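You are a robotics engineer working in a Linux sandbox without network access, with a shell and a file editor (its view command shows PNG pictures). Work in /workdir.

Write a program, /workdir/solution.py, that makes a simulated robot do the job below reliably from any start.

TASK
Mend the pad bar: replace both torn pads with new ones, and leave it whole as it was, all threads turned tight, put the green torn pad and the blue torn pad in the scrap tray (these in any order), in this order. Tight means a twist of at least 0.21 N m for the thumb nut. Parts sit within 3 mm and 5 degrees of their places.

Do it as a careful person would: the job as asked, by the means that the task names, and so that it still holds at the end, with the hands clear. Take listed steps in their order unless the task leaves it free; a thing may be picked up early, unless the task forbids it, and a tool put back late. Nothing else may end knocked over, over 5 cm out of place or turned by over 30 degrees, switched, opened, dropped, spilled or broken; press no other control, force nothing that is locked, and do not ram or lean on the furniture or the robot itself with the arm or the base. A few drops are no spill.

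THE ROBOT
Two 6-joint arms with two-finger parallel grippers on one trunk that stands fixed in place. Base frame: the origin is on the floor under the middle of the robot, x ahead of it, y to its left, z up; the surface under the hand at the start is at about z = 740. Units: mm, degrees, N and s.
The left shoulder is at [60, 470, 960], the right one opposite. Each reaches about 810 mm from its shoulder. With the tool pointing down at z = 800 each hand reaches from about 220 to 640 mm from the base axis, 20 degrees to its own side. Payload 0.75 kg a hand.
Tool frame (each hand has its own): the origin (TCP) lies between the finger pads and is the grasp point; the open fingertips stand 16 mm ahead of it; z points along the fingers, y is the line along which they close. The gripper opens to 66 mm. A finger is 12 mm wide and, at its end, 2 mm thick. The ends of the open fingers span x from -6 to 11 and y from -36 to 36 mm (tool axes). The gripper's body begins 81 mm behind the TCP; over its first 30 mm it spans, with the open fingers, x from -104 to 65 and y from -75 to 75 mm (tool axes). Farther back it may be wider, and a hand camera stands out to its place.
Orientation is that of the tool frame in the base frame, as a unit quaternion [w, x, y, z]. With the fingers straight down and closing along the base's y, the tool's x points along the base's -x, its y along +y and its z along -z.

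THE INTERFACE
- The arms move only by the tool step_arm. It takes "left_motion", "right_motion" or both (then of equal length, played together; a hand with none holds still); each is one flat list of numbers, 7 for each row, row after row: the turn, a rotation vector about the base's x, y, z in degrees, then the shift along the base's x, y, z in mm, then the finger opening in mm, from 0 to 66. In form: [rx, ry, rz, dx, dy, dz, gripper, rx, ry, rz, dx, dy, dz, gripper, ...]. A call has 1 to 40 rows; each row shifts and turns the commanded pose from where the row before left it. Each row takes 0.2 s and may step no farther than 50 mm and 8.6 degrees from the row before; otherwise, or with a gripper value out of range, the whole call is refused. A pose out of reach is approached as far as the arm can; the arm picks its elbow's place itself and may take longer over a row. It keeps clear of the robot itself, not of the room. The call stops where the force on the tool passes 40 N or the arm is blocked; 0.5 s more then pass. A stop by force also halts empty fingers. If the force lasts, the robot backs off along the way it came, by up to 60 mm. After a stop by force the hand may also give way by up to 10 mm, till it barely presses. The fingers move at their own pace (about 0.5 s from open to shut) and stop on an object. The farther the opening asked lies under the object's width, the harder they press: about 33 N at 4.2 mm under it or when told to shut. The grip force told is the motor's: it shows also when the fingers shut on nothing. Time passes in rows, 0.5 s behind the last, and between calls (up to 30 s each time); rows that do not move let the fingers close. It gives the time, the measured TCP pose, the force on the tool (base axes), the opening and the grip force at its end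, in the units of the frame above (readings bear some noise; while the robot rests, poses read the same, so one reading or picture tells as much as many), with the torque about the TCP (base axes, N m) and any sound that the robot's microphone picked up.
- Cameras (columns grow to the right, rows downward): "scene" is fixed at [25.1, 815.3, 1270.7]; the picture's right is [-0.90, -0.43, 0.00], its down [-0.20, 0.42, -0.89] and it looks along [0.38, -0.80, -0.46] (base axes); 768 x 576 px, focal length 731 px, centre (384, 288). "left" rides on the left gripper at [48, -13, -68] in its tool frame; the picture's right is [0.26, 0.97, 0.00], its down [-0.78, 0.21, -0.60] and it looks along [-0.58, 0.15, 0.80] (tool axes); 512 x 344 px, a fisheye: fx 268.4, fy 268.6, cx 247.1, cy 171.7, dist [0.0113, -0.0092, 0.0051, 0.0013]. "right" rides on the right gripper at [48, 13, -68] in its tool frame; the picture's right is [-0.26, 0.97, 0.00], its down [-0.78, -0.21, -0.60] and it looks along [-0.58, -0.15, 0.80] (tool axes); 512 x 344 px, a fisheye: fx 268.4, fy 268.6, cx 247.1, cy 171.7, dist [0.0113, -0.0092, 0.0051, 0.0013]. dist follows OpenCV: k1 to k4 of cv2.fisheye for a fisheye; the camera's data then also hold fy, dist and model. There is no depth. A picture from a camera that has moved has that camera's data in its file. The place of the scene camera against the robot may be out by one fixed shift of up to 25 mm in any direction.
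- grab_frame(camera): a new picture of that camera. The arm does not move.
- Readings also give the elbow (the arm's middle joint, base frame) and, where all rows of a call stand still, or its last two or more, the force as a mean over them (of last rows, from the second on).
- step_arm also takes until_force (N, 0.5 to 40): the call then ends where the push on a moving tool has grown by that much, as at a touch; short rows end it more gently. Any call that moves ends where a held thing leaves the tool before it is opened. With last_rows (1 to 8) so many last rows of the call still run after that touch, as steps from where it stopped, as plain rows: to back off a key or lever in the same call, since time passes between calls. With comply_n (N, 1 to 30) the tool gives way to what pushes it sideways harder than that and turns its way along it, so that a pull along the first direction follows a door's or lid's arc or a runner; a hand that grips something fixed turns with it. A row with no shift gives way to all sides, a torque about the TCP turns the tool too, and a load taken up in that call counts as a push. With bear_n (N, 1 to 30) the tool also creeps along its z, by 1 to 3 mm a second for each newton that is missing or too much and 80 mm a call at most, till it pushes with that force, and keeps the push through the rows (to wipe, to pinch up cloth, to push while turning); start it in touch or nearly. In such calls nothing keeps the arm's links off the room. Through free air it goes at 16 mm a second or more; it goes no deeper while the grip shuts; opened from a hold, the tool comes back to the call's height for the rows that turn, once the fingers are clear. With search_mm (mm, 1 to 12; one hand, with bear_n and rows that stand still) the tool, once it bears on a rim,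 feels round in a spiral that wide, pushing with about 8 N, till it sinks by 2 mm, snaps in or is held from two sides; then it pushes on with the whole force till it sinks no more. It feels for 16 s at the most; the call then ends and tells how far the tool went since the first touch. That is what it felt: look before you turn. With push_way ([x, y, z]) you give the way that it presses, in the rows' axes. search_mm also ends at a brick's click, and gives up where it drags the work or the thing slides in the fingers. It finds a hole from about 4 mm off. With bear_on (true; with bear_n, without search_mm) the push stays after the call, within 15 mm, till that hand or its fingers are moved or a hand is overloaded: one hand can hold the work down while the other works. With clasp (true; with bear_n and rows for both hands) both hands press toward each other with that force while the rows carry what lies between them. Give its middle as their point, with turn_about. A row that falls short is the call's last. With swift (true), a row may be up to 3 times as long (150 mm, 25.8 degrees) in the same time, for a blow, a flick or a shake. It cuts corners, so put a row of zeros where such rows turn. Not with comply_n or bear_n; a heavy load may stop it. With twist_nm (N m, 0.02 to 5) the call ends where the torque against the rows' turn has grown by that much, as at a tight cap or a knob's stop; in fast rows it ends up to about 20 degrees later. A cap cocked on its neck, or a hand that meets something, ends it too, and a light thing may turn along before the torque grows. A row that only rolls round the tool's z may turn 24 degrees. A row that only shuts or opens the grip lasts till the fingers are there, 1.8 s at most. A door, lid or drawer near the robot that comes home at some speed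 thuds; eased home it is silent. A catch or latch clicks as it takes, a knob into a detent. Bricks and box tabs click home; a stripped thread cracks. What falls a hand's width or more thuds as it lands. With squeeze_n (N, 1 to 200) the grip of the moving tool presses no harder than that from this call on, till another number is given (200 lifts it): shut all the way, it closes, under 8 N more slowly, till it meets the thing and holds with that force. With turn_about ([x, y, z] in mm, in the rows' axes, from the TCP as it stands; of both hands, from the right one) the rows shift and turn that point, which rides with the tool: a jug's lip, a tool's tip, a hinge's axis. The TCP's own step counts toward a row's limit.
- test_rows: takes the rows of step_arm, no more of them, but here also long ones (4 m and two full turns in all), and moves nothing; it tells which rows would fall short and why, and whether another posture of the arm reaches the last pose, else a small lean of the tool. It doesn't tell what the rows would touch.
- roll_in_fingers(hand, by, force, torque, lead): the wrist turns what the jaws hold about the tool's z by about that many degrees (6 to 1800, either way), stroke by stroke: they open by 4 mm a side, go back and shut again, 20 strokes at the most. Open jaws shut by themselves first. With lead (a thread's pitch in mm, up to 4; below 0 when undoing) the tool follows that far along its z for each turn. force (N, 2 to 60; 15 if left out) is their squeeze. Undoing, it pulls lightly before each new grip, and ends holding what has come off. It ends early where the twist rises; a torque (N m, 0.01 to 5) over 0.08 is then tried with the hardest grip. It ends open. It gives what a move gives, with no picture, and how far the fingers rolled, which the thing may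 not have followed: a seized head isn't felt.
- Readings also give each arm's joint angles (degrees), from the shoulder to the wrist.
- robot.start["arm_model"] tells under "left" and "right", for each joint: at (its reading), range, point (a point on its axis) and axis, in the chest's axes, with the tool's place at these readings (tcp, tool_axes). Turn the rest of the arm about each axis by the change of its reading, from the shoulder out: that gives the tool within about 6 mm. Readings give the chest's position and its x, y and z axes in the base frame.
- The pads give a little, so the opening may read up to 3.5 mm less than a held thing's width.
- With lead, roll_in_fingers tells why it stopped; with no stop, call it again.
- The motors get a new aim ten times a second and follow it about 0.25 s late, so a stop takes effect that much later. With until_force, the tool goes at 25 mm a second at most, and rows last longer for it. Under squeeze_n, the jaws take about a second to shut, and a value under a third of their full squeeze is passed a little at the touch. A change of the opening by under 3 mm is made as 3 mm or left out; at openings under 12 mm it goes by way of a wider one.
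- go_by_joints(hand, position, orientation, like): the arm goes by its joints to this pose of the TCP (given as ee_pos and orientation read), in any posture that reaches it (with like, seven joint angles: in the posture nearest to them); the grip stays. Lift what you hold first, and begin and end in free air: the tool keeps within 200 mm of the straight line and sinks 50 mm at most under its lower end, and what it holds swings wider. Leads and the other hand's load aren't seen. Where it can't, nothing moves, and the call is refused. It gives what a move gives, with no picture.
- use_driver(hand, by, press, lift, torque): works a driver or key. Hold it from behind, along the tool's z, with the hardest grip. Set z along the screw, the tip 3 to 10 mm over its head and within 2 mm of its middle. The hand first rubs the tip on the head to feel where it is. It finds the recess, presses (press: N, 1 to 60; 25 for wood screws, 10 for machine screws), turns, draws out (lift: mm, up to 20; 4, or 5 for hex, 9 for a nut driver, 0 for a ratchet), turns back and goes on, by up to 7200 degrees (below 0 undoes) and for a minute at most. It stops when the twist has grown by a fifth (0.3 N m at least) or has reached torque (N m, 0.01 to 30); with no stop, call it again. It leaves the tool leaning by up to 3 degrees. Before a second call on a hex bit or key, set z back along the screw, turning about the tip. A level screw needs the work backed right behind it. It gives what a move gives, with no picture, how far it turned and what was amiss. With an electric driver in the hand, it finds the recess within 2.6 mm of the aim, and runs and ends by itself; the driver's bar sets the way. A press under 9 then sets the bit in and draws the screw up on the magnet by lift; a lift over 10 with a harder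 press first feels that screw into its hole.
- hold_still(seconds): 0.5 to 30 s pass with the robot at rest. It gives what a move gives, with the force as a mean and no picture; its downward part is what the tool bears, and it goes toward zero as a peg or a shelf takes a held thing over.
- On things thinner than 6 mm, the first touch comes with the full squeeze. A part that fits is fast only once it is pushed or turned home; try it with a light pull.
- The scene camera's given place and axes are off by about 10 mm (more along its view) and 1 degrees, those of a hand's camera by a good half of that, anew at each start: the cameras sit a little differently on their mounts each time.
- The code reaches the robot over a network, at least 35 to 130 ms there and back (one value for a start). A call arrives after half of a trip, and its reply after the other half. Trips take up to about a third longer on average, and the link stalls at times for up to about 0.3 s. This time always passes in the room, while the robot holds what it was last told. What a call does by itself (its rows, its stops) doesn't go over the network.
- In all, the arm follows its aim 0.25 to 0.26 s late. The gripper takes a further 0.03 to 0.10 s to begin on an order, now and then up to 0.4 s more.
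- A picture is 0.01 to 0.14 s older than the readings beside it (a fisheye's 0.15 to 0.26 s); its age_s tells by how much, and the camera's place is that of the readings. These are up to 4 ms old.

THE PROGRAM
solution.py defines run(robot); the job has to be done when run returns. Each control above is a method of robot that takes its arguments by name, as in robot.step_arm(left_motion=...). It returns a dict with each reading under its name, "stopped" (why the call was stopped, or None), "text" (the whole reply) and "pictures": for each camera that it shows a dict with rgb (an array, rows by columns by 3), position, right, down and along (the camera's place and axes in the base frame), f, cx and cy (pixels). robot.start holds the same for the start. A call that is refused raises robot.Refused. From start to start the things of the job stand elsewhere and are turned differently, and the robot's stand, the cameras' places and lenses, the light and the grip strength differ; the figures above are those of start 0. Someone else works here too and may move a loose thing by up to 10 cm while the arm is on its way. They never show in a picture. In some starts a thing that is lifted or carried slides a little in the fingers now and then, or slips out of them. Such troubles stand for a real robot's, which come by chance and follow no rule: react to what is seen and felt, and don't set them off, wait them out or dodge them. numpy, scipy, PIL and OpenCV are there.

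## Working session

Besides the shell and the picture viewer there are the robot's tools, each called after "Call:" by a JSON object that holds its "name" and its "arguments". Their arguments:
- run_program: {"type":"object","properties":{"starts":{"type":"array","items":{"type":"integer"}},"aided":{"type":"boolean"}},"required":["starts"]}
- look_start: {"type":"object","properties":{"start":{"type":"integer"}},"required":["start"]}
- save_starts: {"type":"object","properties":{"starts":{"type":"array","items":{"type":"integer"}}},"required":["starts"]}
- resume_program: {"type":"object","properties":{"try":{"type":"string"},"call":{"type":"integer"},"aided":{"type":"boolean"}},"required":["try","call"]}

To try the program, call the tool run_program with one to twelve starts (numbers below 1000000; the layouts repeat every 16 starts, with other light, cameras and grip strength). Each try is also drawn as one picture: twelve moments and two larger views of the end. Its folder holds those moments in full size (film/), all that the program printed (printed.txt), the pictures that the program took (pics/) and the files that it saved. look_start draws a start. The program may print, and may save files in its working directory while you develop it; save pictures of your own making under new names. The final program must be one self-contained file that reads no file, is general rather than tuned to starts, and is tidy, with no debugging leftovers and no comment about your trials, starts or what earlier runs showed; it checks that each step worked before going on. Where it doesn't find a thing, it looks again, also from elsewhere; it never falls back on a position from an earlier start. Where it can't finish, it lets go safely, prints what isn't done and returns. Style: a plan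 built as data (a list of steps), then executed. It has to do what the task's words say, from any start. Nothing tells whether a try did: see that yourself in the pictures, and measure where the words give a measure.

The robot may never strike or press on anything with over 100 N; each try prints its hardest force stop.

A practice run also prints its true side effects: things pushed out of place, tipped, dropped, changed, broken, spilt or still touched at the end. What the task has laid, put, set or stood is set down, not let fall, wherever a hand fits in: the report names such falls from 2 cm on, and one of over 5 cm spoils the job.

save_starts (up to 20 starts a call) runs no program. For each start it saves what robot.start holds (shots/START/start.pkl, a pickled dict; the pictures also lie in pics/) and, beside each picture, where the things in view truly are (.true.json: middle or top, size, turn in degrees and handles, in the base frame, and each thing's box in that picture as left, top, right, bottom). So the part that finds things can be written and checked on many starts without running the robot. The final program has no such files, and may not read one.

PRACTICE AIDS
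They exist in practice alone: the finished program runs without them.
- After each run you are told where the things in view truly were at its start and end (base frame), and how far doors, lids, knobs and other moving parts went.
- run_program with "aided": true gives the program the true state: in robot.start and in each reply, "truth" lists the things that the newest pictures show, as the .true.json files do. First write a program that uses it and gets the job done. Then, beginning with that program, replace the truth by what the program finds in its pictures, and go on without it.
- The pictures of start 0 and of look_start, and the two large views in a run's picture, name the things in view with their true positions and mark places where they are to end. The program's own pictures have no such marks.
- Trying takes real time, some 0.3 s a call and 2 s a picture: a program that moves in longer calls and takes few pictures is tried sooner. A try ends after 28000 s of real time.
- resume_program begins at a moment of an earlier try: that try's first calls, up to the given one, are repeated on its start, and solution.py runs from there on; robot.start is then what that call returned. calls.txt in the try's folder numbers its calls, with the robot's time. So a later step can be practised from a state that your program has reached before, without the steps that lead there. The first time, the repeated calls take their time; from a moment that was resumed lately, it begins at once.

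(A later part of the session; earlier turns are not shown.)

```bash
cd /workdir; sed -n 348,376p dev/p1_core.py; sed -n 1,12p dev/p2_arm.py; cat dev/p3_model.py dev/p4_bench.py
```

```text
            np.array([view.shows(u) for view, u in zip(views, pixels)]))


def plane(low, high, step):
    return np.dstack(np.meshgrid(*(np.arange(a, b, step) for a, b in zip(low, high)), indexing="ij")).astype(float)


def search(views, marks, low, high, z, yaws, step, allowed=None):
    """The level pose between low and high at which groups of coloured marks suit the pictures best, and its score."""
    edge = int(max(norm(points[:, :2], axis=1).max() for _, points in marks) / step) + 2
    cells = plane(np.subtract(low, edge * step), np.add(high, edge * step), step)
    inner = cells[edge:-edge, edge:-edge]
    layers = {}
    for colour, points in marks:
        for height in set(points[:, 2]):
            like, shown = layer(views, cells, z + height, colour)
            layers[colour, height] = ((like * shown).sum(0) + .02) / (shown.sum(0) + .1)
    usable = 1 if allowed is None else allowed(inner)
    best = (None, -1)
    for yaw in yaws:
        score = usable
        for colour, points in marks:
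            steps = np.rint(apply(yawed(yaw), points)[:, :2] / step).astype(int) + edge
            score = score * sum(layers[colour, height][i:i + inner.shape[0], j:j + inner.shape[1]]
                                for (i, j), height in zip(steps, points[:, 2])) / len(points)
        score = cv2.GaussianBlur(score, (3, 3), 0) ** (1 / len(marks))
        if score.max() > best[1]:
            best = shift(*inner[np.unravel_index(score.argmax(), score.shape)], z) @ yawed(yaw), score.max()
    return best
# ---------------------------------------------------------------- the arms

JOINTS = [0, 1, 3, 4, 5, 6]
# How many degrees each joint trails its command. A joint's lever is the mm by which a degree of it lifts the hand.
STICK = np.array([.27, .16, .5, .2, .14, .25])  # by friction
RUB = np.array([0, .07, 0, 0, 0, 0])            # by friction, for each mm of lever
SAG = np.array([0, .16, .07, 0, .04, 0])        # by the arm's weight, for each mm of lever
UNSURE = np.array([1, 1.5, 2.5, 1, 2, 1])       # at most, by what is learnt on the way
GIVE = .04                                      # by each newton of load, for each mm of lever

REACH = (225.0, 601.0)  # of the wrist from the shoulder
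HAND = 199.7            # from the wrist to the TCP
# ---------------------------------------------------------------- the things (origins under their middles)

TABLE_Z = 740.0
BASE_TOP, PLATE_SEAT, SPACER_SEAT, NUT_SEAT, STUD_TOP = 20.0, 32.0, 40.0, 64.0, 76.0
THREAD, TURNS = 7.5, 2350.0  # how far a nut rises, and by how many degrees it turns, from tight to free
STUD_Y = {"left": 142.0, "right": -142.0}
SLOT_Y = {"green": 96.0, "red": 32.0, "white": -32.0, "blue": -96.0}
DOME = [(19.05, 12), (18.6, 19), (17.7, 25), (16.05, 30.9), (13.9, 36), (11.15, 40), (8.4, 43.4), (5.1, 45.35), (.1, 46)]
BOTH = (-1, 1)


@dataclass
class Kind:
    solids: list
    marks: list                   # groups of (colour, points) by which it is found
    period: float = 360           # the turn after which it looks the same
    berth: float = 8              # the room that hands keep from it
    pinch: tuple = (3.5, 12, 0)   # x and z of the point between the fingers that takes it, and its height on it
    grips: tuple = ()             # the hand's turns against it
    opening: float = OPEN
    width: tuple = (0, 0)         # what the opening may read when it is held
    entry: float = 0              # how far above its seat in the bar it first meets a rim
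    play: float = 0               # how far off it may be there and still go in
    weight: float = 0

    def __post_init__(self):
        self.points = np.vstack([solid.points for solid in self.solids])
        self.radius = norm(self.points[:, :2], axis=1).max()
        low, high = self.points.min(0), self.points.max(0)
        self.height = high[2]
        self.cloud = grid(*(np.linspace(a, b, int((b - a) / 15) + 2) for a, b in zip(low, high)))

    def grasp(self, yaw, lean):
        """The hand's pose against the thing."""
        x, z, height = self.pinch
        return shift(z=height) @ yawed(yaw) @ pose(rot(Y * lean) @ DOWN) @ shift(-x, 0, -z)

    def yaws(self, step):
        return np.arange(0, self.period or 1, step)


def around(x, y, z):
    return np.vstack([grid((-x, x), (-.7 * y, 0, .7 * y), [z]), grid((-.7 * x, 0, .7 * x), (-y, y), [z])])


def pad(colour, torn=False):
    solids = [box((-24, 24), (-24, 24), (0, 12), "wood"), lathe(DOME, colour)]
    if torn:
        solids = [solids[0], lathe(DOME[:4], colour), lathe(DOME[3:], "any", traced=False)]
    marks = [(colour, ring(15, 16, 8)), ("black" if torn else colour, ring(4, 41, 6)),
             ("wood", grid((-20, 20), (-20, 20), [12])), ("table", around(31, 31, 6))]
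    return Kind(solids, marks, 90, pinch=(3.5, 12, 7.5), grips=(0, 90, 180, 270), width=(41, 50), entry=4, play=.7, weight=.4)


BASE = Kind(
    [box((-47.1, 32), (-160.6, 160.6), (19.9, 20), "metal"),
     box((-47.1, 32), (-160.6, 160.6), (0, 19.8), "table", traced=False)]
    + [box((-44, -33.1), (y - 20, y + 20), (20.1, 20.2), colour, traced=colour != "white") for colour, y in SLOT_Y.items()]
    + [box((-11.4, 11.4), (s * 160.6, s * 181), (3.1, 3.2), "metal") for s in BOTH]
    + [box((-27.5, 27.5), (y + s * 24.7, y + s * 27.5), (20, 23), "metal", traced=False)
       for y in SLOT_Y.values() for s in BOTH]
    + [lathe([(4, 20), (4, 75), (3, 76)], at=(0, y), sides=12) for y in STUD_Y.values()],
    [("red", np.vstack([ring(9, 80, 4, (0, y)) for y in STUD_Y.values()] + [ring(8, 50, 4, (0, SLOT_Y["red"]))])),
     ("white", ring(8, 50, 4, (0, SLOT_Y["white"]))), ("black", grid((-19, 19), (-125, -64, 0, 64, 125), [40])),
     ("table", grid((-68, 52), (-140, -70, 0, 70, 140), [20]))],
    berth=1.5)
PLATE = Kind(
    [box((-26.9, 26.9), (-158, 158), (0, 8), "black", bores=[(y, 20.7) for y in SLOT_Y.values()])],
    [("black", grid((-17, 0, 17), (-150, -128, -64, 0, 64, 128, 150), [8])),
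     ("table", grid((-8, 8), SLOT_Y.values(), [4])), ("table", around(38, 168, 4))],
    180, 3, (3.5, 12, 5), (90, 270), OPEN, (50, 57), STUD_TOP - PLATE_SEAT, 1.2, .9)
SPACER = Kind(
    [lathe([(9, 23.9), (9, 24)], "chrome"), lathe([(5, 24.1), (5, 24.2)], "any"), lathe([(9, 0), (9, 23.8)], "table", traced=False)],
    [("chrome", ring(7, 24, 10)), ("table", ring(13, 24, 10))],
    0, 4, (3.5, 12, 10), tuple(range(0, 360, 30)), 36, (13, 20), STUD_TOP - SPACER_SEAT, 2, .3)
NUT = Kind(
    [lathe([(13.7, 8.6), (13.7, 19)], "red"), lathe([(4.15, 19.6), (4.15, 19.7)], "black"), lathe([(7, 0), (7, 8.6)])]
    + [lathe([(4.93, 8.6), (4.93, 19)], "red", 10.9 * rot(Z * a)[:2, 0], 12) for a in range(30, 390, 60)],
    [("red", ring(9, 17, 8)), ("red", apply(yawed(30), ring(14.3, 19, 6))), ("table", ring(23, 14, 10))],
    60, 4, (.7, 5.8, 13.8), tuple(range(30, 390, 60)), 44, (24, 33), STUD_TOP - NUT_SEAT - THREAD, 1.3, .1)
TRAY = Kind(
    [box((-82, 82), (-57, 57), (0, 1), "yellow", traced=False)]
    + [box((s * 82, s * 85), (-50, 50), (0, 30), "yellow") for s in BOTH]
    + [box((-75, 75), (s * 57, s * 60), (0, 30), "yellow") for s in BOTH]
    + [Solid([(s * x, t * y, z) for x, y in ((75, 60), (72, 57), (82, 47), (85, 50), (82, 57)) for z in (0, 30)],
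             "yellow", False) for s in BOTH for t in BOTH],
    [("yellow", around(78, 53, 30)), ("table", around(96, 71, 26))],
    180, 4)
TRAY_FLOOR = 4.0
LEAFLET = Kind(
    [Solid([(x, y, z) for x, z in ((-96, 0), (57, 265), (96, 0)) for y in (-210, 210)], "white")],
    [("white", np.vstack([grid([-96 + z * 153 / 265], np.linspace(-200, 200, 11), [z]) for z in (8, 70, 140)])),
     ("table", grid([-106], np.linspace(-200, 200, 9), [0])), ("table", grid((-90, -70), (-222, 222), [0]))],
    berth=15)


class Thing:
    def __init__(self, name, kind, seat=None):
        self.name, self.kind, self.seat = name, kind, seat
        self.T = None        # its pose, once known
        self.seated = False  # it sits at its seat in the bar
        self.lost = False    # it has fallen or been pushed, and T is only where it was last
        self.firm = False    # its pose is sure, so it serves as a landmark
        self.undone = 0.0    # the degrees by which a nut on its stud is short of tight

    def bodies(self, T=None):
        return placed(self.kind.solids, self.T if T is None else T)


def all_things():
    things = [Thing("bar", BASE, shift()), Thing("plate", PLATE, shift(z=PLATE_SEAT)),
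              Thing("tray", TRAY), Thing("leaflet", LEAFLET)]
    for side, y in STUD_Y.items():
        things += [Thing(f"{side} spacer", SPACER, shift(0, y, SPACER_SEAT)), Thing(f"{side} nut", NUT, shift(0, y, NUT_SEAT))]
    for colour, y in SLOT_Y.items():
        seat = shift(0, y, BASE_TOP)
        if colour in ("green", "blue"):
            things += [Thing(f"torn {colour} pad", pad(colour, True), seat), Thing(f"new {colour} pad", pad(colour), seat)]
        else:
            things.append(Thing(f"{colour} pad", pad(colour), seat))
    return {thing.name: thing for thing in things}


# ---------------------------------------------------------------- what is where, and what can be reached

AREA = np.array([(150, -550), (850, 700)])  # the part of the table that is searched
CELL = 5
LEANS = (0, -8, 8, -14, 14, -20, 20, -26, 26, -32)


def effort(arm, hands, rise):
    """How unwelcome these poses are to an arm, which is least exact stretched out, folded up or twisted."""
    spans = hands[..., :3, 3] - HAND * hands[..., :3, 2] - arm.shoulder
    far, near = np.maximum(norm(spans, axis=-1), norm(spans + Z * rise, axis=-1)), norm(spans[..., :2], axis=-1)
    twisted = wrap(heading(hands[..., :3, 1]) - 90 - heading(spans))
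    cost = (np.maximum(far - 500, 0) / 55) ** 2 + (np.maximum(320 - near, 0) / 55) ** 2 + (twisted / 130) ** 2
    elbow = np.arccos(np.minimum(norm(spans, axis=-1) / 610, 1)) - np.arctan2(spans[..., 2], near)
    forearm = spans * (1, 1, 0) * (np.cos(elbow) / near)[..., None] - Z * np.sin(elbow)[..., None]
    wrist = np.degrees(np.arccos(np.clip((forearm * hands[..., :3, 2]).sum(-1), -1, 1)))
    cost += (np.maximum(45 - wrist, 0) / 8) ** 2 + (np.maximum(STAND[0] + 90 - hands[..., 0, 3], 0) / 25) ** 2
    return np.where((far < REACH[1] - 1) & (near > REACH[0] + 1) & (abs(twisted) < 166), cost, np.inf)


def cheapest(costs, count=None):
    """The indices of the finite costs, the lowest first."""
    order = np.argsort(costs, axis=None)[:count]
    return zip(*np.unravel_index(order[np.isfinite(costs.flat[order])], costs.shape))


def lookup(chart, points):
    cells = np.rint((points - AREA[0]) / CELL).astype(int).clip(0, np.subtract(chart.shape, 1))
    return chart[cells[..., 0], cells[..., 1]]


class Bench:
    """The things on the table: finding them in pictures, and choosing grasps and places for them."""

    def __init__(self, arms):
        self.arms = arms
        self.things = all_things()
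        self.bar = self.things["bar"]
        self.floor = None  # the cells of the table on which nothing unknown stands

    def standing(self, *left_out):
        left_out += tuple(arm.load for arm in self.arms)
        return [thing for thing in self.things.values() if thing.T is not None and not thing.lost and thing not in left_out]

    def bodies(self, *left_out):
        return [body for thing in self.standing(*left_out) for body in thing.bodies()]

    def seat(self, thing):
        return shift(z=min(thing.undone / TURNS, 1) * THREAD) @ self.bar.T @ thing.seat

    def room(self, points, *left_out):
        """How far the points keep from the table and from the berths of the things."""
        return min([points[:, 2].min() - TABLE_Z]
                   + [clearance(points, thing.bodies()) - thing.kind.berth for thing in self.standing(*left_out)])

    # ---- finding

    def landmarks(self, view):
        """The bodies whose places are sure, and all others."""
        firm, arm = [thing for thing in self.standing() if thing.firm], view.arm
        return ([body for thing in firm for body in thing.bodies()],
                self.bodies(*firm) + (arm.load.bodies(view.hand @ arm.hold) if arm.load else []))

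    def localise(self, view, spans=(10, 5, 3)):
        """Corrects the arm that took the picture by the parts of the bar that it shows."""
        return view.arm.localise(view, *self.landmarks(view), spans) is not None

    def flex(self, view):
        """The motion from where a hand is read to where the bar shows it. In contact, an arm bends beyond its motors."""
        fit = fit_bodies([view], *self.landmarks(view), view.hand[:3, 3], [3, 3, 3, 1, 1, 1], (20, 10, 5, 3, 3))
        self.note("flex", self.bar, 0, fit)
        if fit.found < 30 or fit.share < .4:
            raise Trouble("the bar is not to be seen")
        return inv(fit.D)

    def align(self, views):
        """Finds the bar in an arm's first pictures and ties that arm to it."""
        sightings = [(*search([view], BASE.marks, *AREA, TABLE_Z, range(-45, 46, 3), 4), view) for view in views]
        sightings = sorted((s for s in sightings if s[1] > .45), key=lambda s: -s[1])
        if not sightings:
            return False
        T, _, best = sightings[0]
        if self.bar.T is None:
            for thing in self.things.values():
                if thing.seat is not None and not thing.name.startswith("new"):
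                    thing.T, thing.seated, thing.firm = T @ thing.seat, True, True
        best.arm.realign(self.bar.T @ inv(T))
        if not self.localise(best, (15, 15, 10, 5, 3, 3)):
            return False
        for _, _, view in sightings[1:]:
            self.localise(view, (20, 15, 10, 5, 3, 3))
        return True

    def find(self, thing, views, within=None):
        """Finds a thing that stands on the table, anywhere or within so far of where it was."""
        kind = thing.kind
        low, high = AREA if within is None else (thing.T[:2, 3] - within, thing.T[:2, 3] + within)
        step = np.clip(kind.radius / 12, 1.5, 6)

        taken = self.footprints([other for other in self.standing(thing) if kind.radius < other.kind.radius * 1.1])

        def vacant(cells):
            return 1 - lookup(taken, cells)

        yaws = kind.yaws(np.degrees(step / kind.radius))
        T, score = search([view.update() for view in views], kind.marks, low, high, TABLE_Z, yaws, step, vacant)
        prior = [2 * step, 2 * step, 2, .5, .5, 3 * np.degrees(step / kind.radius)]
        fit = fit_bodies(views, thing.bodies(T), self.bodies(thing), T[:3, 3], prior, (8, 5, 3, 3))
        self.note("find", thing, score, fit)
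        if score < .45 or fit.found < 15 or fit.share < (.1 if kind is LEAFLET else .3):
            return False
        T = fit.D @ T
        yaw, was = heading(T[:3, 0]), 0 if thing.T is None else heading(thing.T[:3, 0])
        thing.T = shift(*T[:2, 3], TABLE_Z) @ yawed(was + wrap(yaw - was, kind.period) if kind.period else was)
        thing.seated = thing.firm = thing.lost = False
        return True

    def refit(self, thing, view, T, spread, axes=np.eye(3)):
        """The pose near T at which a picture shows the thing, or None. The spread is given along these axes."""
        axes = np.kron(np.eye(2), axes)
        prior = axes @ np.diag(np.square(spread)) @ axes.T
        starts = [T @ yawed(yaw) for yaw in ((0, 15, -15, 30) if thing.kind is NUT else [0])]
        pivot = apply(T, Z * thing.kind.pinch[2])
        spans = (20, 12, 6, 3, 3) if view.arm.load is thing else (10, 5, 3, 3)
        fit, T = max(((fit_bodies([view], thing.bodies(start), self.bodies(thing), pivot, prior, spans), start)
                      for start in starts), key=lambda pair: pair[0].share)
        self.note("refit", thing, 0, fit)
        return fit.D @ T if fit.found >= 12 and fit.share > .45 else None

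    def note(self, *what):
        pass

    def footprints(self, things, T=None):
        covered = np.zeros(plane(*AREA, CELL).shape[:2], np.uint8)
        for thing in things:
            cells = (apply(thing.T if T is None else T, thing.kind.points)[:, :2] - AREA[0]) / CELL
            cv2.fillConvexPoly(covered, cv2.convexHull(np.rint(cells[:, ::-1]).astype(np.int32)), 1)
        return covered

    def map_floor(self, views):
        like, shown = layer([view.update() for view in views], plane(*AREA, CELL), TABLE_Z, "table")
        seen = ((like * shown).max(0) > .5).astype(np.uint8)
        known = cv2.dilate(self.footprints(self.standing()), np.ones((9, 9)))
        self.floor = cv2.morphologyEx(seen | known, cv2.MORPH_CLOSE, np.ones((3, 3)))
        self.floor[[0, -1]] = self.floor[:, [0, -1]] = 0

    def vacant(self, view, thing, T):
        """Whether a picture shows bare table round a place for the thing. What is not bare is taken off the map."""
        cells = plane(*AREA, CELL)
        near = cv2.dilate(self.footprints([thing], T), np.ones((7, 7))) > 0
        u = view.pixel(np.c_[cells[near], np.full(near.sum(), TABLE_Z)])
        covered = view.shows(u) & (cast(view, self.bodies(), u)[0] < 0) & (view.suits(u, COLOUR["table"]) < .1)
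        self.note("vacant", thing, float(covered.sum()), None)
        if covered.sum() > 12:
            self.floor[near] &= ~covered
        return covered.sum() <= 12

    # ---- choosing

    def rise(self, thing, T):
        """How far a thing has to be lifted straight up from T to be free."""
        return 10 + (thing.kind.entry if T[2, 3] > TABLE_Z + 10 else 0)

    def opening(self, thing, T):
        """How far the fingers open round a thing at T: in the tray, no farther than needed."""
        return thing.kind.width[1] + 5 if abs(T[2, 3] - TABLE_Z - TRAY_FLOOR) < 1 else thing.kind.opening

    def allows(self, arm, thing, T, G):
        """Whether the hand fits round the thing at T in the grasp G, and can come and go."""
        hands = [shift(z=z) @ T @ G for z in (0, self.rise(thing, T))]
        points = np.vstack([hand_points(hand, self.opening(thing, T)) for hand in hands])
        return self.room(points, thing) > 0 and all(arm.posture(hand) is not None for hand in hands)

    def ways(self, thing, poses, start=None):
        """(cost, arm, grasp, pose) for each grasp that suits the thing at one of the poses and at start, cheapest first."""
        grasps, leans = zip(*((thing.kind.grasp(yaw, lean), lean) for yaw, lean in product(thing.kind.grips, LEANS)))
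        grasps = np.array(grasps)[:, None]
        costs = np.abs(leans)[:, None] / 7
        for ends in [poses] if start is None else [poses, [start]]:
            costs = costs + [effort(arm, np.array(ends) @ grasps, self.rise(thing, ends[0])) for arm in self.arms]
        wanted = {}
        for a, g, i in cheapest(costs):
            arm, G = self.arms[a], grasps[g, 0]
            if (a, g) not in wanted:
                wanted[a, g] = start is None or self.allows(arm, thing, start, G)
            if wanted[a, g] and self.allows(arm, thing, poses[i], G):
                wanted[a, g] = False
                yield costs[a, g, i], arm, G, poses[i]

    def spot(self, arm, thing, G, onward=()):
        """The cost and pose of a free place for the thing in the grasp G, where one of the onward ways can take it up."""
        space = cv2.distanceTransform(self.floor & ~self.footprints(self.standing(thing)), cv2.DIST_L2, 5) * CELL
        cells, turns = plane(*AREA, 3 * CELL).reshape(-1, 2), np.arange(-180, 180, 15)
        spots = np.array([[yawed(heading(thing.T[:3, 0]) + turn)] * len(cells) for turn in turns])
        spots[..., :2, 3], spots[..., 2, 3] = cells, TABLE_Z
        sole = thing.kind.cloud[thing.kind.cloud[:, 2] == 0]
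        under = np.array([cells[:, None] + sole @ T[:2, :3].T for T in spots[:, 0]])
        margin = lookup(space, under).min(2)
        costs = np.where(margin < 15, np.inf, (np.maximum(50 - margin, 0) / 15) ** 2) + effort(arm, spots @ G, 10)
        costs += (norm(cells - thing.T[:2, 3], axis=1) + abs(turns[:, None]) * (1 + thing.kind.radius / 60)) / 150
        if onward:
            costs = costs + [cost + effort(taker, spots @ grasp, 10) for cost, taker, grasp, _ in onward]
        else:
            # Where both hands reach is kept free for passing things over.
            other = self.arms[1 - self.arms.index(arm)]
            costs = costs[None] + np.clip(REACH[1] + 90 - norm(under - other.shoulder[:2], axis=3).min(2), 0, 120) / 25
        for way, turn, cell in cheapest(costs, 60):
            hands = [(arm, G)] + [onward[way][1:3]] if onward else [(arm, G)]
            if all(self.allows(hand, thing, spots[turn, cell], grasp) for hand, grasp in hands):
                return costs[way, turn, cell], spots[turn, cell]
        return np.inf, None

    def route(self, thing, goals):
        """The arm, grasp and end of the thing's next move toward one of the goals; with none, to any free place."""
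        for _, *way in self.ways(thing, goals, thing.T) if goals else ():
            return way
        onward = list(islice(self.ways(thing, goals), 12)) if goals else []
        best = (np.inf,)
        if onward or not goals:
            for count, (cost, arm, G, _) in enumerate(self.ways(thing, [thing.T])):
                if cost + 1 + count > best[0]:
                    break
                more, spot = self.spot(arm, thing, G, onward)
                if cost + more < best[0]:
                    best = cost + more, arm, G, spot
        if best[0] == np.inf:
            raise Trouble(f"no hand can move the {thing.name}")
        return best[1:]

    def seats(self, thing):
        """The thing's seat, at each turn at which it fits there. The plate keeps its way round."""
        step = {PLATE.period: 360, 0: 30}.get(thing.kind.period, thing.kind.period if thing.kind is not NUT else 30)
        return [self.seat(thing) @ yawed(yaw) for yaw in range(0, 360, step)]

    def tray_places(self, thing):
        """Free poses on the tray's floor; in an empty tray, only those that leave most room for another pad."""
        tray = self.things["tray"]
        inside = [other for other in self.standing(thing, tray) if self.in_tray(other)]
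        bodies = [body for other in inside + [tray] for body in other.bodies()]
        places = [tray.T @ shift(x, y, TRAY_FLOOR) @ yawed(yaw) for x, y, yaw in
                  product(range(-44, 45, 11) if inside else (-44, 44), range(-22, 23, 11), range(0, 90, 15))]
        sides = thing.kind.cloud[thing.kind.cloud[:, 2] > 5]
        return [T @ yawed(yaw) for T in places if clearance(apply(T, sides), bodies) > 7 for yaw in range(0, 360, 90)]

    def in_tray(self, thing):
        return (abs((inv(self.things["tray"].T) @ thing.T)[:2, 3]) < (62, 37)).all()

    def sweep(self, nut):
        """How to turn a nut on its stud: the arm, its lean, and the lowest yaw and the width of a stroke."""
        seat, best = self.bar.T @ nut.seat, (np.inf,)
        for lean, arm in product([lean for lean in LEANS if lean <= 0], self.arms):
            middle = heading(seat[:3, 3] - arm.shoulder)
            at = shift(*seat[:3, 3])
            for arc in (300, 240, 180, 120, 60) if lean == 0 else (120, 60):
                grasps = [NUT.grasp(middle + turn, lean) for turn in np.linspace(-arc / 2 - 5, arc / 2 + 5, arc // 20 + 1)]
                cost = effort(arm, at @ grasps, 15).max() - (arc / 260) ** 2 + abs(lean) / 5 + 60 / arc
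                if cost < best[0] and all(self.allows(arm, nut, at, G) for G in grasps):
                    best = cost, arm, lean, middle - arc / 2, arc
        if best[0] == np.inf:
            raise Trouble(f"no hand can turn the {nut.name}")
        return best[1:]
```

```bash
cd /workdir; cat dev/p5_job.py
```

```text
# ---------------------------------------------------------------- the work

REST = np.array([9, -8, 132, 0, 70, 8.0])
LOOKOUTS = np.array([(5, -14, 118, 0, 61, 0), (15, -9, 112, 0, 87, 0), (30, -1, 104, 0, 68, 0),
                     (50, -5, 108, 0, 87, 0), (68, 21, 72, 0, 96, 0), (52, 21, 73, 0, 81, 0)], float)
TIGHT = .55  # N m as the wrist reads it, its own friction included


class Job:
    """The steps of the plan. Each one raises Trouble unless it has worked, and can then be tried again."""

    def __init__(self, robot):
        self.arms = [Arm(robot, side) for side in ("left", "right")]
        self.bench = Bench(self.arms)
        self.things = self.bench.things
        self.out = []  # the arms that are not at rest

    def note(self, *what):
        pass

    # ---- getting about

    def travel(self, arm, end):
        """Takes an arm through free air to a posture, over whatever stands in the way."""
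        def room(postures):
            return self.bench.room(np.vstack([arm.extent(arm.true_pose(q)) for q in postures]))

        if end is not REST:
            self.retire(*(other for other in self.arms if other is not arm))
            self.out = [arm]
        ends = [(q, arm.true_pose(q)) for q in (arm.q, end)]
        wanted = min(room([arm.q]), room([end]), 14) - 2
        for z in max(T[2, 3] for _, T in ends) + np.arange(0, 240, 15):
            stops = [arm.q, *(arm.solve(arm.within_reach(shift(z=z - T[2, 3]) @ T), q) for q, T in ends), end]
            if any(q is None for q in stops):
                break
            path = []
            for a, b, pace in zip(stops, stops[1:], (25, 35, 18)):
                step = gap(arm.forward(a), arm.forward(b))
                rows = int(max(norm(step[:3]) / pace, abs(b - a).max() / 7) + .97)
                path += list(np.linspace(a, b, rows + 1)[1:]) + [b] * (rows > 0)
            if not path or room(path) > wanted:
                arm.follow(path + [end])
                return arm.settle()
        raise Trouble(f"the {arm.side} arm has no free way")

    def retire(self, *arms):
        for arm in arms:
            if arm in self.out:
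                self.travel(arm, REST)
                self.out.remove(arm)

    def hover(self, arm, hand, height):
        """Goes to a free pose about so high over the hand's pose."""
        for z in range(int(height), 260, 10):
            T = arm.within_reach(shift(z=z) @ hand)
            q = arm.posture(T)
            if q is not None and self.bench.room(arm.extent(T)) > 4:
                return self.travel(arm, q)
        raise Trouble(f"the {arm.side} hand finds no room over {hand[:3, 3].round()}")

    def lift(self, arm, by, pace=10.0):
        arm.move(arm.within_reach(shift(z=by) @ arm.T), pace, free=False)

    # ---- looking

    def check_hold(self, arm, view):
        """Measures how the load sits in the fingers; gives whether the picture showed that."""
        thing, axes = arm.load, yawed(heading(view.hand[:3, 1]) - 90)[:3, :3]
        spread = np.array([.8, .6, 3, 1.5, 1.5 if thing.kind is SPACER else 4, 10 if thing.kind is NUT else 3])
        for wider in (1, 4):
            T = self.bench.refit(thing, view, view.hand @ arm.caught, spread * wider, axes)
            if T is not None:
                arm.hold = inv(view.hand) @ T
                self.note("hold", thing.name, gap(arm.caught, arm.hold))
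                if abs(gap(arm.caught, arm.hold)).max() > 3:
                    arm.caught = arm.hold
                return True
            if thing.kind is SPACER:
                break
        self.note("UNSEEN", thing.name)
        return False

    def look(self, arm):
        """Takes a picture in free air, and learns from it where the hand is and how its load sits in it."""
        view = arm.look()
        if arm.load:
            self.check_hold(arm, view)
        self.bench.localise(view)
        return view

    def gauge(self, arm):
        """The pose of a load that may be touching the bar."""
        view = arm.look()
        if not self.check_hold(arm, view) and arm.load.kind is not SPACER:
            raise Trouble(f"the {arm.load.name} is not in the fingers as it should be")
        return self.bench.flex(view) @ view.hand @ arm.hold

    def sweep(self, arm):
        views = []
        for posture in LOOKOUTS:
            self.travel(arm, posture)
            views.append(arm.look())
        return views

    def peer(self, arm, point, height, turn):
        """Looks at a point from above, with the hand turned so far from straight ahead."""
        self.hover(arm, shift(*point) @ yawed(heading(point - arm.shoulder) + turn) @ pose(DOWN), height)
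        return self.look(arm)

    def locate(self, thing, view):
        """Finds a thing that stands on the table: in the picture, else round where it was, else anywhere."""
        if self.bench.find(thing, [view], 25) or self.bench.find(thing, [view], 140):
            return
        for turn in (0, -60, 60):
            if self.bench.find(thing, [self.peer(view.arm, thing.T[:3, 3], 170, turn)], 160):
                return
        if not self.bench.find(thing, [view for arm in self.arms for view in self.sweep(arm)]):
            raise Trouble(f"the {thing.name} is nowhere to be seen")

    def check_seat(self, thing, view):
        """Measures a part in the bar; gives whether it sits as it should.

        A spacer mirrors the plate and hardly shows, but it cannot be at its seat other than round its stud.
        """
        kind, seat = thing.kind, self.bench.seat(thing)
        spread = [1.5, 1.5, 3, 2, 2, 10 if kind is NUT else 1.5]
        T = thing.T if kind is SPACER else self.bench.refit(thing, view, thing.T, spread)
        if T is None:
            thing.lost, thing.seated, thing.firm = True, False, False
            raise Trouble(f"the {thing.name} is not in the bar")
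        off = T[:3, 3] - seat[:3, 3]
        self.note("seat", thing.name, off, tilt(T))
        thing.seated = norm(off[:2]) < 2 and off[2] < 2.2 and tilt(T) < 1 + 60 / kind.radius
        thing.T = shift(*T[:2, 3], seat[2, 3]) @ yawed(heading(T[:3, 0])) if thing.seated else T
        return thing.seated

    def survey(self):
        """Calibrates each hand's camera, ties each arm to the bar and finds all loose things."""
        self.out = list(self.arms)
        self.retire(*self.arms)
        views = []
        for arm in self.arms:
            for posture in LOOKOUTS[[2, 1, 3, 4]]:
                self.travel(arm, posture)
                if arm.calibrate_camera():
                    break
            else:
                raise Trouble(f"the {arm.side} camera does not see its fingers")
            own = self.sweep(arm)
            if not self.bench.align(own):
                raise Trouble(f"the {arm.side} camera does not find the bar")
            views += own
            if not self.bench.find(self.things["leaflet"], views):
                raise Trouble("the leaflet is nowhere to be seen")
            for y, height, turn in ((0, 190, 0), (60, 140, 70), (-60, 140, -70)):
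                views.append(self.peer(arm, apply(self.bench.bar.T, (0, y + 40 * arm.outward, 0)), height, turn))
        for name in ("tray", "new green pad", "new blue pad"):
            if not self.bench.find(self.things[name], views):
                raise Trouble(f"the {name} is nowhere to be seen")
        self.bench.map_floor(views)

    # ---- taking and putting

    def pinch(self, arm, thing):
        hold = inv(arm.T) @ thing.T
        arm.hold = arm.caught = shift(y=-apply(hold, Z * thing.kind.pinch[2])[1]) @ hold
        arm.grip(0)
        if not thing.kind.width[0] < arm.width < thing.kind.width[1]:
            raise Trouble(f"the fingers did not close on the {thing.name}")

    def descend(self, arm, thing, hand):
        """Brings the open fingers down round the thing."""
        arm.grip(self.bench.opening(thing, thing.T))
        arm.approach(shift(z=min(thing.kind.height - thing.kind.pinch[2], 18) + 20 - thing.kind.pinch[1]) @ hand, 2)
        arm.move(hand, 4, free=False)
        arm.approach(hand, 1.5, 3, 4)
        if norm(arm.p - hand[:3, 3]) > 4:
            raise Trouble(f"the fingers do not get round the {thing.name}")

    def take(self, thing, goals):
        """Picks a thing up; gives the arm and where it is to take it, which is one of the goals or on the way to them."""
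        for _ in range(5):
            arm, G, end = self.bench.route(thing, goals(thing))
            was = thing.T
            self.hover(arm, was @ G, 50)
            view = self.look(arm)
            if was[2, 3] > TABLE_Z + 10:
                self.check_seat(thing, view)
            else:
                self.locate(thing, view)
            moved = gap(was, thing.T)
            if norm(moved[:3]) < 8 and norm(moved[3:]) < 6 and (view.q == arm.q).all():
                break
        else:
            raise Trouble(f"the {thing.name} does not stay where it is seen")
        self.descend(arm, thing, thing.T @ G)
        self.note("take", thing.name, arm.side, gap(thing.T @ G, arm.T))
        self.pinch(arm, thing)
        if not self.pull(arm, thing):
            raise Trouble(f"the {thing.name} is stuck")
        return arm, end

    def pull(self, arm, thing):
        """Lifts what the fingers have closed on straight up, till it is free; lowers it again if it sticks."""
        start, rise = arm.T, self.bench.rise(thing, thing.T)
        arm.load, thing.firm = thing, False
        for height in {PLATE.entry: (14, rise), NUT.entry: (rise,)}.get(rise - 10, ()):
            arm.move(shift(z=height) @ start, 3, free=False)
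            T = self.gauge(arm)
            self.note("pull", height, gap(thing.T, T))
            if T[2, 3] - thing.T[2, 3] < height - 9 or tilt(T) > 2 + 150 / thing.kind.radius:
                arm.move(shift(z=-2) @ start, 3, free=False)
                arm.load = None
                return False
        thing.seated = False
        if arm.p[2] < start[2, 3] + rise - 4:
            arm.move(shift(z=rise) @ start, 4, free=False)
        self.lift(arm, 15)
        self.look(arm)
        return True

    def release(self, arm, thing):
        arm.load = None
        arm.grip(self.bench.opening(thing, thing.T))
        arm.move(shift(z=15) @ arm.T, 5, free=False)
        self.lift(arm, 35)

    def set_down(self, arm, goal):
        thing = arm.load
        self.hover(arm, goal @ inv(arm.hold), 45)
        view = self.look(arm)
        if goal[2, 3] == TABLE_Z and not self.bench.vacant(view, thing, goal):
            raise Trouble(f"something stands where the {thing.name} was to go")
        hand = goal @ inv(arm.hold)
        arm.approach(shift(z=8) @ hand, 2.5)
        arm.move(shift(z=-2.5) @ hand, 2.5, free=False)
        self.note("down", thing.name, gap(hand, arm.T), arm.force)
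        if arm.p[2] - hand[2, 3] > 12:
            raise Trouble(f"the {thing.name} does not get down to its place")
        thing.T = goal
        self.release(arm, thing)

    def park(self, arm, spot=None):
        """Sets the load down on the table, at a free place if none is given."""
        thing = arm.load
        if spot is None:
            proud = max(1 - hand_points(inv(arm.hold), arm.width)[:, 2].min(), 0)
            spot = self.bench.spot(arm, thing, shift(z=proud) @ inv(arm.hold))[1]
        if spot is None:
            raise Trouble(f"there is no place for the {thing.name}")
        self.set_down(arm, spot)
        self.locate(thing, self.look(arm))

    def bring(self, thing, goals):
        """Picks a thing up in a grasp that reaches one of the goals, passing it over the table if need be."""
        for _ in range(4):
            arm, end = self.take(thing, goals)
            if end[2, 3] > TABLE_Z:
                return arm, end
            self.park(arm, end)
        raise Trouble(f"the {thing.name} cannot be brought any nearer")

    def insert(self, arm, goal):
        """Lowers the load into its seat, lifting it and aiming anew whenever it lands on a rim."""
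        thing, entry, drift = arm.load, arm.load.kind.entry, np.zeros(3)
        self.hover(arm, goal @ inv(arm.hold), max(entry + 15, 40))
        for attempt in range(12):
            self.look(arm)
            aim = shift(*rot(Z * 137.5 * attempt) @ X * thing.kind.play * np.sqrt(attempt) / 2) @ goal
            hand = shift(*-drift) @ aim @ inv(arm.hold)
            arm.approach(shift(z=entry + 3.5) @ hand, .7, 4)
            before = gap(hand, arm.T)
            for height in (entry - 8, -4) if entry > 8 else (-4,):
                arm.move(shift(z=height) @ hand, 2 if arm.p[2] > hand[2, 3] + entry - 2 else 4, free=False)
                T = self.gauge(arm)
                self.note("insert", thing.name, before[:3], gap(hand, arm.T)[:3], gap(goal, T))
                off = (T - goal)[:3, 3]
                if off[2] > max(height + 4.5, 2) or norm(off[:2]) > 4 or tilt(T) > 1 + 130 / thing.kind.radius:
                    break
            else:
                thing.T = shift(*goal[:3, 3]) @ yawed(heading(T[:3, 0]))
                return self.release(arm, thing)
            drift[:2] = np.clip(drift + .3 * (T - aim)[:3, 3], -1.5, 1.5)[:2]
            arm.move(shift(z=entry + 12) @ hand, 4, free=False)
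        raise Trouble(f"the {thing.name} does not go in")

    # ---- nuts

    def strokes(self, nut, way):
        """Grips a nut on its stud again and again; the way is 1 to undo it and -1 to do it up.

        Each time it yields the arm, a function that turns the nut by so many degrees, and the most that it may turn.
        """
        arm, lean, low, arc = self.bench.sweep(nut)
        first, last = (low, low + arc)[::way]

        def hand(yaw):
            return shift(*self.bench.seat(nut)[:3, 3] - Z) @ NUT.grasp(yaw, lean)

        def swing(by):
            nonlocal yaw
            if lean:
                steps = np.linspace(yaw, yaw + by, int(abs(by) / 7.5) + 2)[1:]
                arm.follow(arm.postures([hand(step) for step in steps]), free=False)
            else:
                arm.roll(by)
            yaw += by

        def turn(by):
            swing(way * by)
            nut.undone = max(nut.undone + way * by, 0)
            nut.T = shift(*self.bench.seat(nut)[:3, 3]) @ yawed(yaw - 30)

        self.hover(arm, hand(first + way * 30), 45)
        self.check_seat(nut, self.look(arm))
        yaw = first + way * (way * (heading(nut.T[:3, 0]) + 30 - first) % 60)
        nut.firm = False
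        self.descend(arm, nut, hand(yaw))
        for _ in range(int(2 * TURNS / arc)):
            nut.T = shift(*self.bench.seat(nut)[:3, 3]) @ yawed(yaw - 30)
            self.pinch(arm, nut)
            yield arm, turn, abs(last - yaw)
            arm.grip(NUT.opening)
            swing(first - yaw)
            arm.approach(hand(yaw), 2, 2)
        raise Trouble(f"the {nut.name} turns and turns")

    def unscrew(self, nut):
        if nut.T[2, 3] < TABLE_Z + 10:
            return
        for arm, turn, arc in self.strokes(nut, 1):
            turn(arc)
            self.note("undo", nut.undone, arm.width, arm.p - self.bench.seat(nut)[:3, 3], arm.torque)
            if nut.undone > TURNS - 120 and self.pull(arm, nut):
                return self.park(arm)

    def screw(self, nut, short=0):
        """Does a nut up till it is tight, or till it is so many degrees short of that."""
        for arm, turn, arc in self.strokes(nut, -1):
            torques = []
            while arc > 1 and arm.torque < TIGHT and (nut.undone > short or not short):
                step = min(6 if arm.torque > .3 else 20, arc)
                turn(step)
                arc -= step
                torques.append(arm.torque)
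            self.note("screw", nut.undone, arm.width, arm.p - self.bench.seat(nut)[:3, 3], np.array(torques))
            if arc > 1 or arm.torque >= TIGHT:
                break
        nut.undone *= arm.torque < TIGHT
        self.release(arm, nut)
        if not self.check_seat(nut, self.look(arm)):
            nut.undone += (nut.T - self.bench.seat(nut))[2, 3] / THREAD * TURNS
            raise Trouble(f"the {nut.name} has not gone down")

    # ---- the steps

    def remove(self, thing):
        if thing.T[2, 3] > TABLE_Z + 10:
            self.park(*self.take(thing, lambda _: []))

    def fit(self, thing):
        thing.undone = TURNS if thing.kind is NUT else 0
        arm, end = self.bring(thing, self.bench.seats)
        self.insert(arm, end)
        if not self.check_seat(thing, self.look(arm)):
            raise Trouble(f"the {thing.name} does not sit right")
        thing.firm = thing.kind not in (NUT, SPACER)

    def start(self, nut):
        """One nut alone, done up tight, would lever the plate's other end up."""
        self.screw(nut, short=TURNS / 3)

    def scrap(self, thing):
        arm, end = self.bring(thing, self.bench.tray_places)
        self.set_down(arm, end)

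    def recover(self):
        for arm in self.out:
            thing = arm.load
            if thing and arm.width > 8:
                self.lift(arm, max(TABLE_Z + STUD_TOP + 15 - (arm.T @ arm.hold)[2, 3], 10), 4)
                self.park(arm)
                continue
            if thing:
                thing.T, thing.lost, arm.load = arm.T @ arm.hold, True, None
            arm.grip(min(max(arm.opening, arm.width + 10), OPEN))
            self.lift(arm, 40, 5)
            arm.grip(OPEN)
        for thing in self.things.values():
            if thing.lost:
                self.hunt(thing)

    def hunt(self, thing):
        arm, point = self.out[0], np.r_[thing.T[:2, 3], TABLE_Z]
        views = [self.peer(arm, point, height, turn) for height, turn in ((190, 0), (150, 70), (150, -70))]
        if not self.bench.find(thing, views, 160):
            raise SystemError(f"the {thing.name} is not found")

    def withdraw(self):
        self.retire(*self.arms)


PLAN = [
    ("survey",),
    ("unscrew", "left nut"), ("remove", "left spacer"), ("unscrew", "right nut"), ("remove", "right spacer"),
    ("remove", "plate"),
    ("remove", "torn green pad"), ("remove", "torn blue pad"),
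    ("fit", "new blue pad"), ("fit", "new green pad"),
    ("fit", "plate"), ("fit", "left spacer"), ("fit", "right spacer"),
    ("fit", "right nut"), ("start", "right nut"), ("fit", "left nut"), ("screw", "left nut"), ("screw", "right nut"),
    ("scrap", "torn green pad"), ("scrap", "torn blue pad"),
    ("withdraw",),
]



def perform(job, step):
    action, *names = step
    for attempt in range(5):
        try:
            if attempt:
                job.recover()
            getattr(job, action)(*[job.things[name] for name in names])
            return True
        except Trouble as trouble:
            print(f"{' '.join(step)}: {trouble}")
            job.note("TROUBLE", trouble)
    return False
```

```bash
cd /workdir; cat dev/devlib.py dev/devrun.py dev/rep.py dev/sh.py dev/ov.py dev/mont.py dev/e.py
```

```text
import pickle, time
np.set_printoptions(precision=2, suppress=True, linewidth=200)
def draw(view, bodies, others=(), k=2):
    im = cv2.resize(np.ascontiguousarray(view.rgb[..., ::-1]), None, fx=k, fy=k, interpolation=cv2.INTER_CUBIC)
    if bodies:
        for u in view.pixel(visible_edges(view, list(bodies), list(others), 3)[0]):
            cv2.circle(im, tuple(np.rint((u + .5) * k - .5).astype(int)), 1, (255, 0, 255), -1)
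    return im
class Spy:
    def __init__(s, robot, n=0): s.r = robot; s.n = n; s.start = robot.start; s.Refused = robot.Refused; s.last = None; s.truth = robot.start.get('truth'); s.t = robot.start.get('t', 0)
    def __getattr__(s, name):
        def call(**k):
            s.n += 1; r = getattr(s.r, name)(**k); s.last = r
            if name == 'grab_frame': s.truth = r.get('truth'); s.picture = r['pictures'][k['camera']]
            else: s.t = r.get('t', s.t)
            return r
        return call
def brief(r,side='left'):
    return ' | '.join(l for l in r['text'].split('\n') if not l.startswith(('right_' if side=='left' else 'left_','chest')) and 'elbow' not in l and 'orient' not in l and 'joint' not in l)
def true_bar(robot):
    bar=np.array([t for t in robot.start['truth'] if t['name']=='clamp plate'][0]['centre']); B=shift(bar[0],bar[1],740)
    things=all_things()
    return B,[b for t in things.values() if t.seat is not None and not t.name.startswith('new') for b in t.bodies(B@t.seat)]
import glob
def world(job,run):
    for f in sorted(glob.glob(run+'/shot*.pkl')):
        for t in pickle.load(open(f,'rb'))['truth'] or []:
            if t['name']=='clamp plate': return shift(*t['centre'][:2],740)@inv(job.bench.bar.T)
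TN={'plate':'clamp plate','spacer':'steel spacer','nut':'thumb nut'}
def true_of(thing,T,truth):
    name=TN.get(thing.name.split()[-1],'torn pad' if 'torn' in thing.name else 'silicone pad')
    c=apply(T,Z*thing.kind.height/2); ts=[t for t in truth or [] if t['name']==name and 'centre' in t]
    if not ts: return None
    t=min(ts,key=lambda t:norm(t['centre']-c)); return c-t['centre'],t
import os, json, traceback
def state_of(job,n,step):
    arms=[{**{k:v for k,v in a.__dict__.items() if k not in('robot','load')},'load':a.load and a.load.name} for a in job.arms]
    things={k:{x:y for x,y in t.__dict__.items() if x not in('kind','seat')} for k,t in job.things.items()}
    return dict(arms=arms,things=things,floor=job.bench.floor,out=[a.side for a in job.out],n=n,step=step)
def restore(robot,st):
    job=Job.__new__(Job); job.arms=[]
    for d in st['arms']:
        a=Arm.__new__(Arm); a.__dict__.update(d); a.robot=robot; job.arms.append(a)
        if a.lag.ndim==2: a.lag=a.lag[:,0]+(a.lag[:,1]-SAG)*np.array([0,-8,-4.7,0,0,0])
    job.bench=Bench(job.arms); job.things=job.bench.things; job.bench.floor=st['floor']
    for k,d in st['things'].items(): job.things[k].__dict__.update(d)
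    for a in job.arms: a.load=a.load and job.things[a.load]
    job.out=[a for a in job.arms if a.side in st['out']]
    return job
def run(robot):
    cfg=json.load(open('/workdir/dev/cfg.json'))
    robot=Spy(robot); logf=open('log.txt','w'); shots=[]
    def log(*a):
        print('%4d %5.0f'%(robot.n,robot.t),*[('%.2f'%x if isinstance(x,float) else x) for x in a],file=logf,flush=True)
    Arm.note=Job.note=lambda s,*a: log(*a)
    Bench.note=lambda s,w,t,score,fit: log('   ',w,t.name,'%.2f'%score,*((fit.found,'%.2f'%fit.share,fit.x) if fit else ()))
    loc=Arm.localise
    def localise(arm,view,*a):
        r=loc(arm,view,*a); log('    localise',arm.side,r); return r
    Arm.localise=localise
    look=Arm.look
    def look2(arm):
        v=look(arm); k=len(shots); shots.append(robot.n)
        pickle.dump(dict(pic=robot.picture,truth=robot.truth,side=arm.side,state=state_of(job,robot.n,i)),open(f'shot{robot.n:04d}.pkl','wb')); return v
    Arm.look=look2
    if cfg.get('resume') and robot.start.get('t',0)>0:
        import glob
        sts=[pickle.load(open(f,'rb')) for g in cfg['resume'].split() for f in glob.glob('/workdir/runs/'+g+'.pkl')]; sts=[s.get('state',s) for s in sts]
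        st=min(sts,key=lambda s:sum(abs(a['q']-np.array(robot.start[a['side']+'_joint angles'])[JOINTS]).sum() for a in s['arms'])); job=restore(robot,st); robot.n=st['n']; first=st['step']
    else: job=Job(robot); first=0
    t0=time.time(); i=first
    if cfg.get('exec'): exec(open(cfg['exec']).read(),{**globals(),**locals()}); return
    for i in range(first,min(cfg.get('last',99),len(PLAN))):
        pickle.dump(state_of(job,robot.n,i),open(f'step{i}.pkl','wb')); log('=====',i,*PLAN[i])
        try:
            if 'perform' in globals():
                if not perform(job,PLAN[i]): print('FAILED',i,PLAN[i],robot.n); break
            else: getattr(job,PLAN[i][0])(*[job.things[n] for n in PLAN[i][1:]])
        except Exception as e:
            log(traceback.format_exc()); print('FAILED',i,PLAN[i],robot.n,repr(e)); break
    else: i+=1; pickle.dump(state_of(job,robot.n,i),open(f'step{i}.pkl','wb'))
    print('steps',i,'real %.0f s'%(time.time()-t0))
import sys,glob,re
for d in sorted(glob.glob('/workdir/runs/'+sys.argv[1]+'*')):
    L=open(d+'/log.txt').read().split('\n'); step=''; out=[]; ins=0
    for l in L:
        if '=====' in l: step=l.split('=====')[1].strip()
        if ' insert ' in l: ins+=1
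        if 'TROUBLE' in l or 'Error' in l: out.append(f"  [{l.split()[0]}] {step}: {l.split('TROUBLE')[-1].strip()[:90]}")
    print(d.split('/')[-1],'last:',step,'calls',[l for l in L if l[:5].strip().isdigit()][-1].split()[:2],'inserts',ins); 
    if out: print('\n'.join(out[:int(sys.argv[2]) if len(sys.argv)>2 else 6]))
exec(open('/workdir/dev/off.py').read()); exec(open('/workdir/dev/devrun.py').read())
import glob
class Fake:
    def grab_frame(s,camera): return {'pictures':{camera:s.pic}}
def shot(path):
    d=pickle.load(open(path,'rb')); r=Fake(); r.pic=d['pic']; job=restore(r,d['state'])
    a=[a for a in job.arms if a.side==d['side']][0]; a.rested=True
    return job,a,a.look(),d['truth']
def world(job,run):
    for f in sorted(glob.glob(run+'/shot*.pkl')):
        for t in pickle.load(open(f,'rb'))['truth'] or []:
            if t['name']=='clamp plate': return shift(*t['centre'][:2],740)@inv(job.bench.bar.T)
TN={"plate":"clamp plate","spacer":"steel spacer","nut":"thumb nut"}
def true_of(thing,T,truth):
    name=TN.get(thing.name.split()[-1],'torn pad' if 'torn' in thing.name else 'silicone pad')
    c=apply(T,Z*thing.kind.height/2); ts=[t for t in truth if t['name']==name and 'centre' in t]
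    if not ts: return None
    t=min(ts,key=lambda t:norm(t['centre']-c)); return c-t['centre'],t
exec(open('/workdir/dev/sh.py').read())
# ov.py out cols half run:call:thing ...   crops round the thing with its model drawn
ims=[]; h=int(sys.argv[3])
for arg in sys.argv[4:]:
    run,n,name=arg.split(':'); name=name.replace('_',' ')
    fs=sorted(glob.glob(f'/workdir/runs/{run}/shot*.pkl')); f=min(fs,key=lambda f:abs(int(f[-8:-4])-int(n)))
    job,a,v,tr=shot(f); t=job.things[name]; T=a.T@a.hold if a.load is t else t.T; k=max(1,round(200/h))
    im=draw(v,t.bodies(T),job.bench.bodies(t)+v.fingers(),k); u=(v.pixel(apply(T,Z*t.kind.height/2))*k).astype(int)
    im=cv2.copyMakeBorder(im,*[h*k]*4,0)[max(u[1],0):,max(u[0],0):][:2*h*k,:2*h*k]; im=cv2.copyMakeBorder(im,0,2*h*k-im.shape[0],0,2*h*k-im.shape[1],0)
    cv2.putText(im,run[-2:]+' '+f[-8:-4],(3,14),0,.5,(0,255,255),1); ims.append(im)
n=int(sys.argv[2])
while len(ims)%n: ims.append(ims[0]*0)
cv2.imwrite(sys.argv[1],np.vstack([np.hstack(ims[i:i+n]) for i in range(0,len(ims),n)]))
import sys,pickle,glob,cv2,numpy as np
# mont.py out.png cols scale run:call,call ...
ims=[]
for a in sys.argv[4:]:
    run,calls=a.split(':')
    for c in calls.split(','):
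        fs=sorted(glob.glob(f'/workdir/runs/{run}/shot*.pkl')); f=min(fs,key=lambda f:abs(int(f[-8:-4])-int(c)))
        im=np.ascontiguousarray(pickle.load(open(f,'rb'))['pic']['rgb'][...,::-1]); k=float(sys.argv[3]); im=cv2.resize(im,None,fx=k,fy=k,interpolation=cv2.INTER_AREA if k<1 else cv2.INTER_CUBIC)
        cv2.putText(im,run[-2:]+' '+f[-8:-4],(3,14),0,.5,(0,255,255),1); ims.append(im)
n=int(sys.argv[2])
while len(ims)%n: ims.append(ims[0]*0)
cv2.imwrite(sys.argv[1],np.vstack([np.hstack(ims[i:i+n]) for i in range(0,len(ims),n)]))
def edit(p,*pairs):
    p='/workdir/dev/'+p; s=open(p).read()
    for a,b in zip(pairs[::2],pairs[1::2]):
        assert s.count(a)==1,(s.count(a),a)
        s=s.replace(a,b)
    open(p,'w').write(s)
def block(p,a,b,new):
    p='/workdir/dev/'+p; s=open(p).read(); i=s.index(a); j=s.index(b,i) if b else len(s)
    open(p,'w').write(s[:i]+new+s[j:])
```

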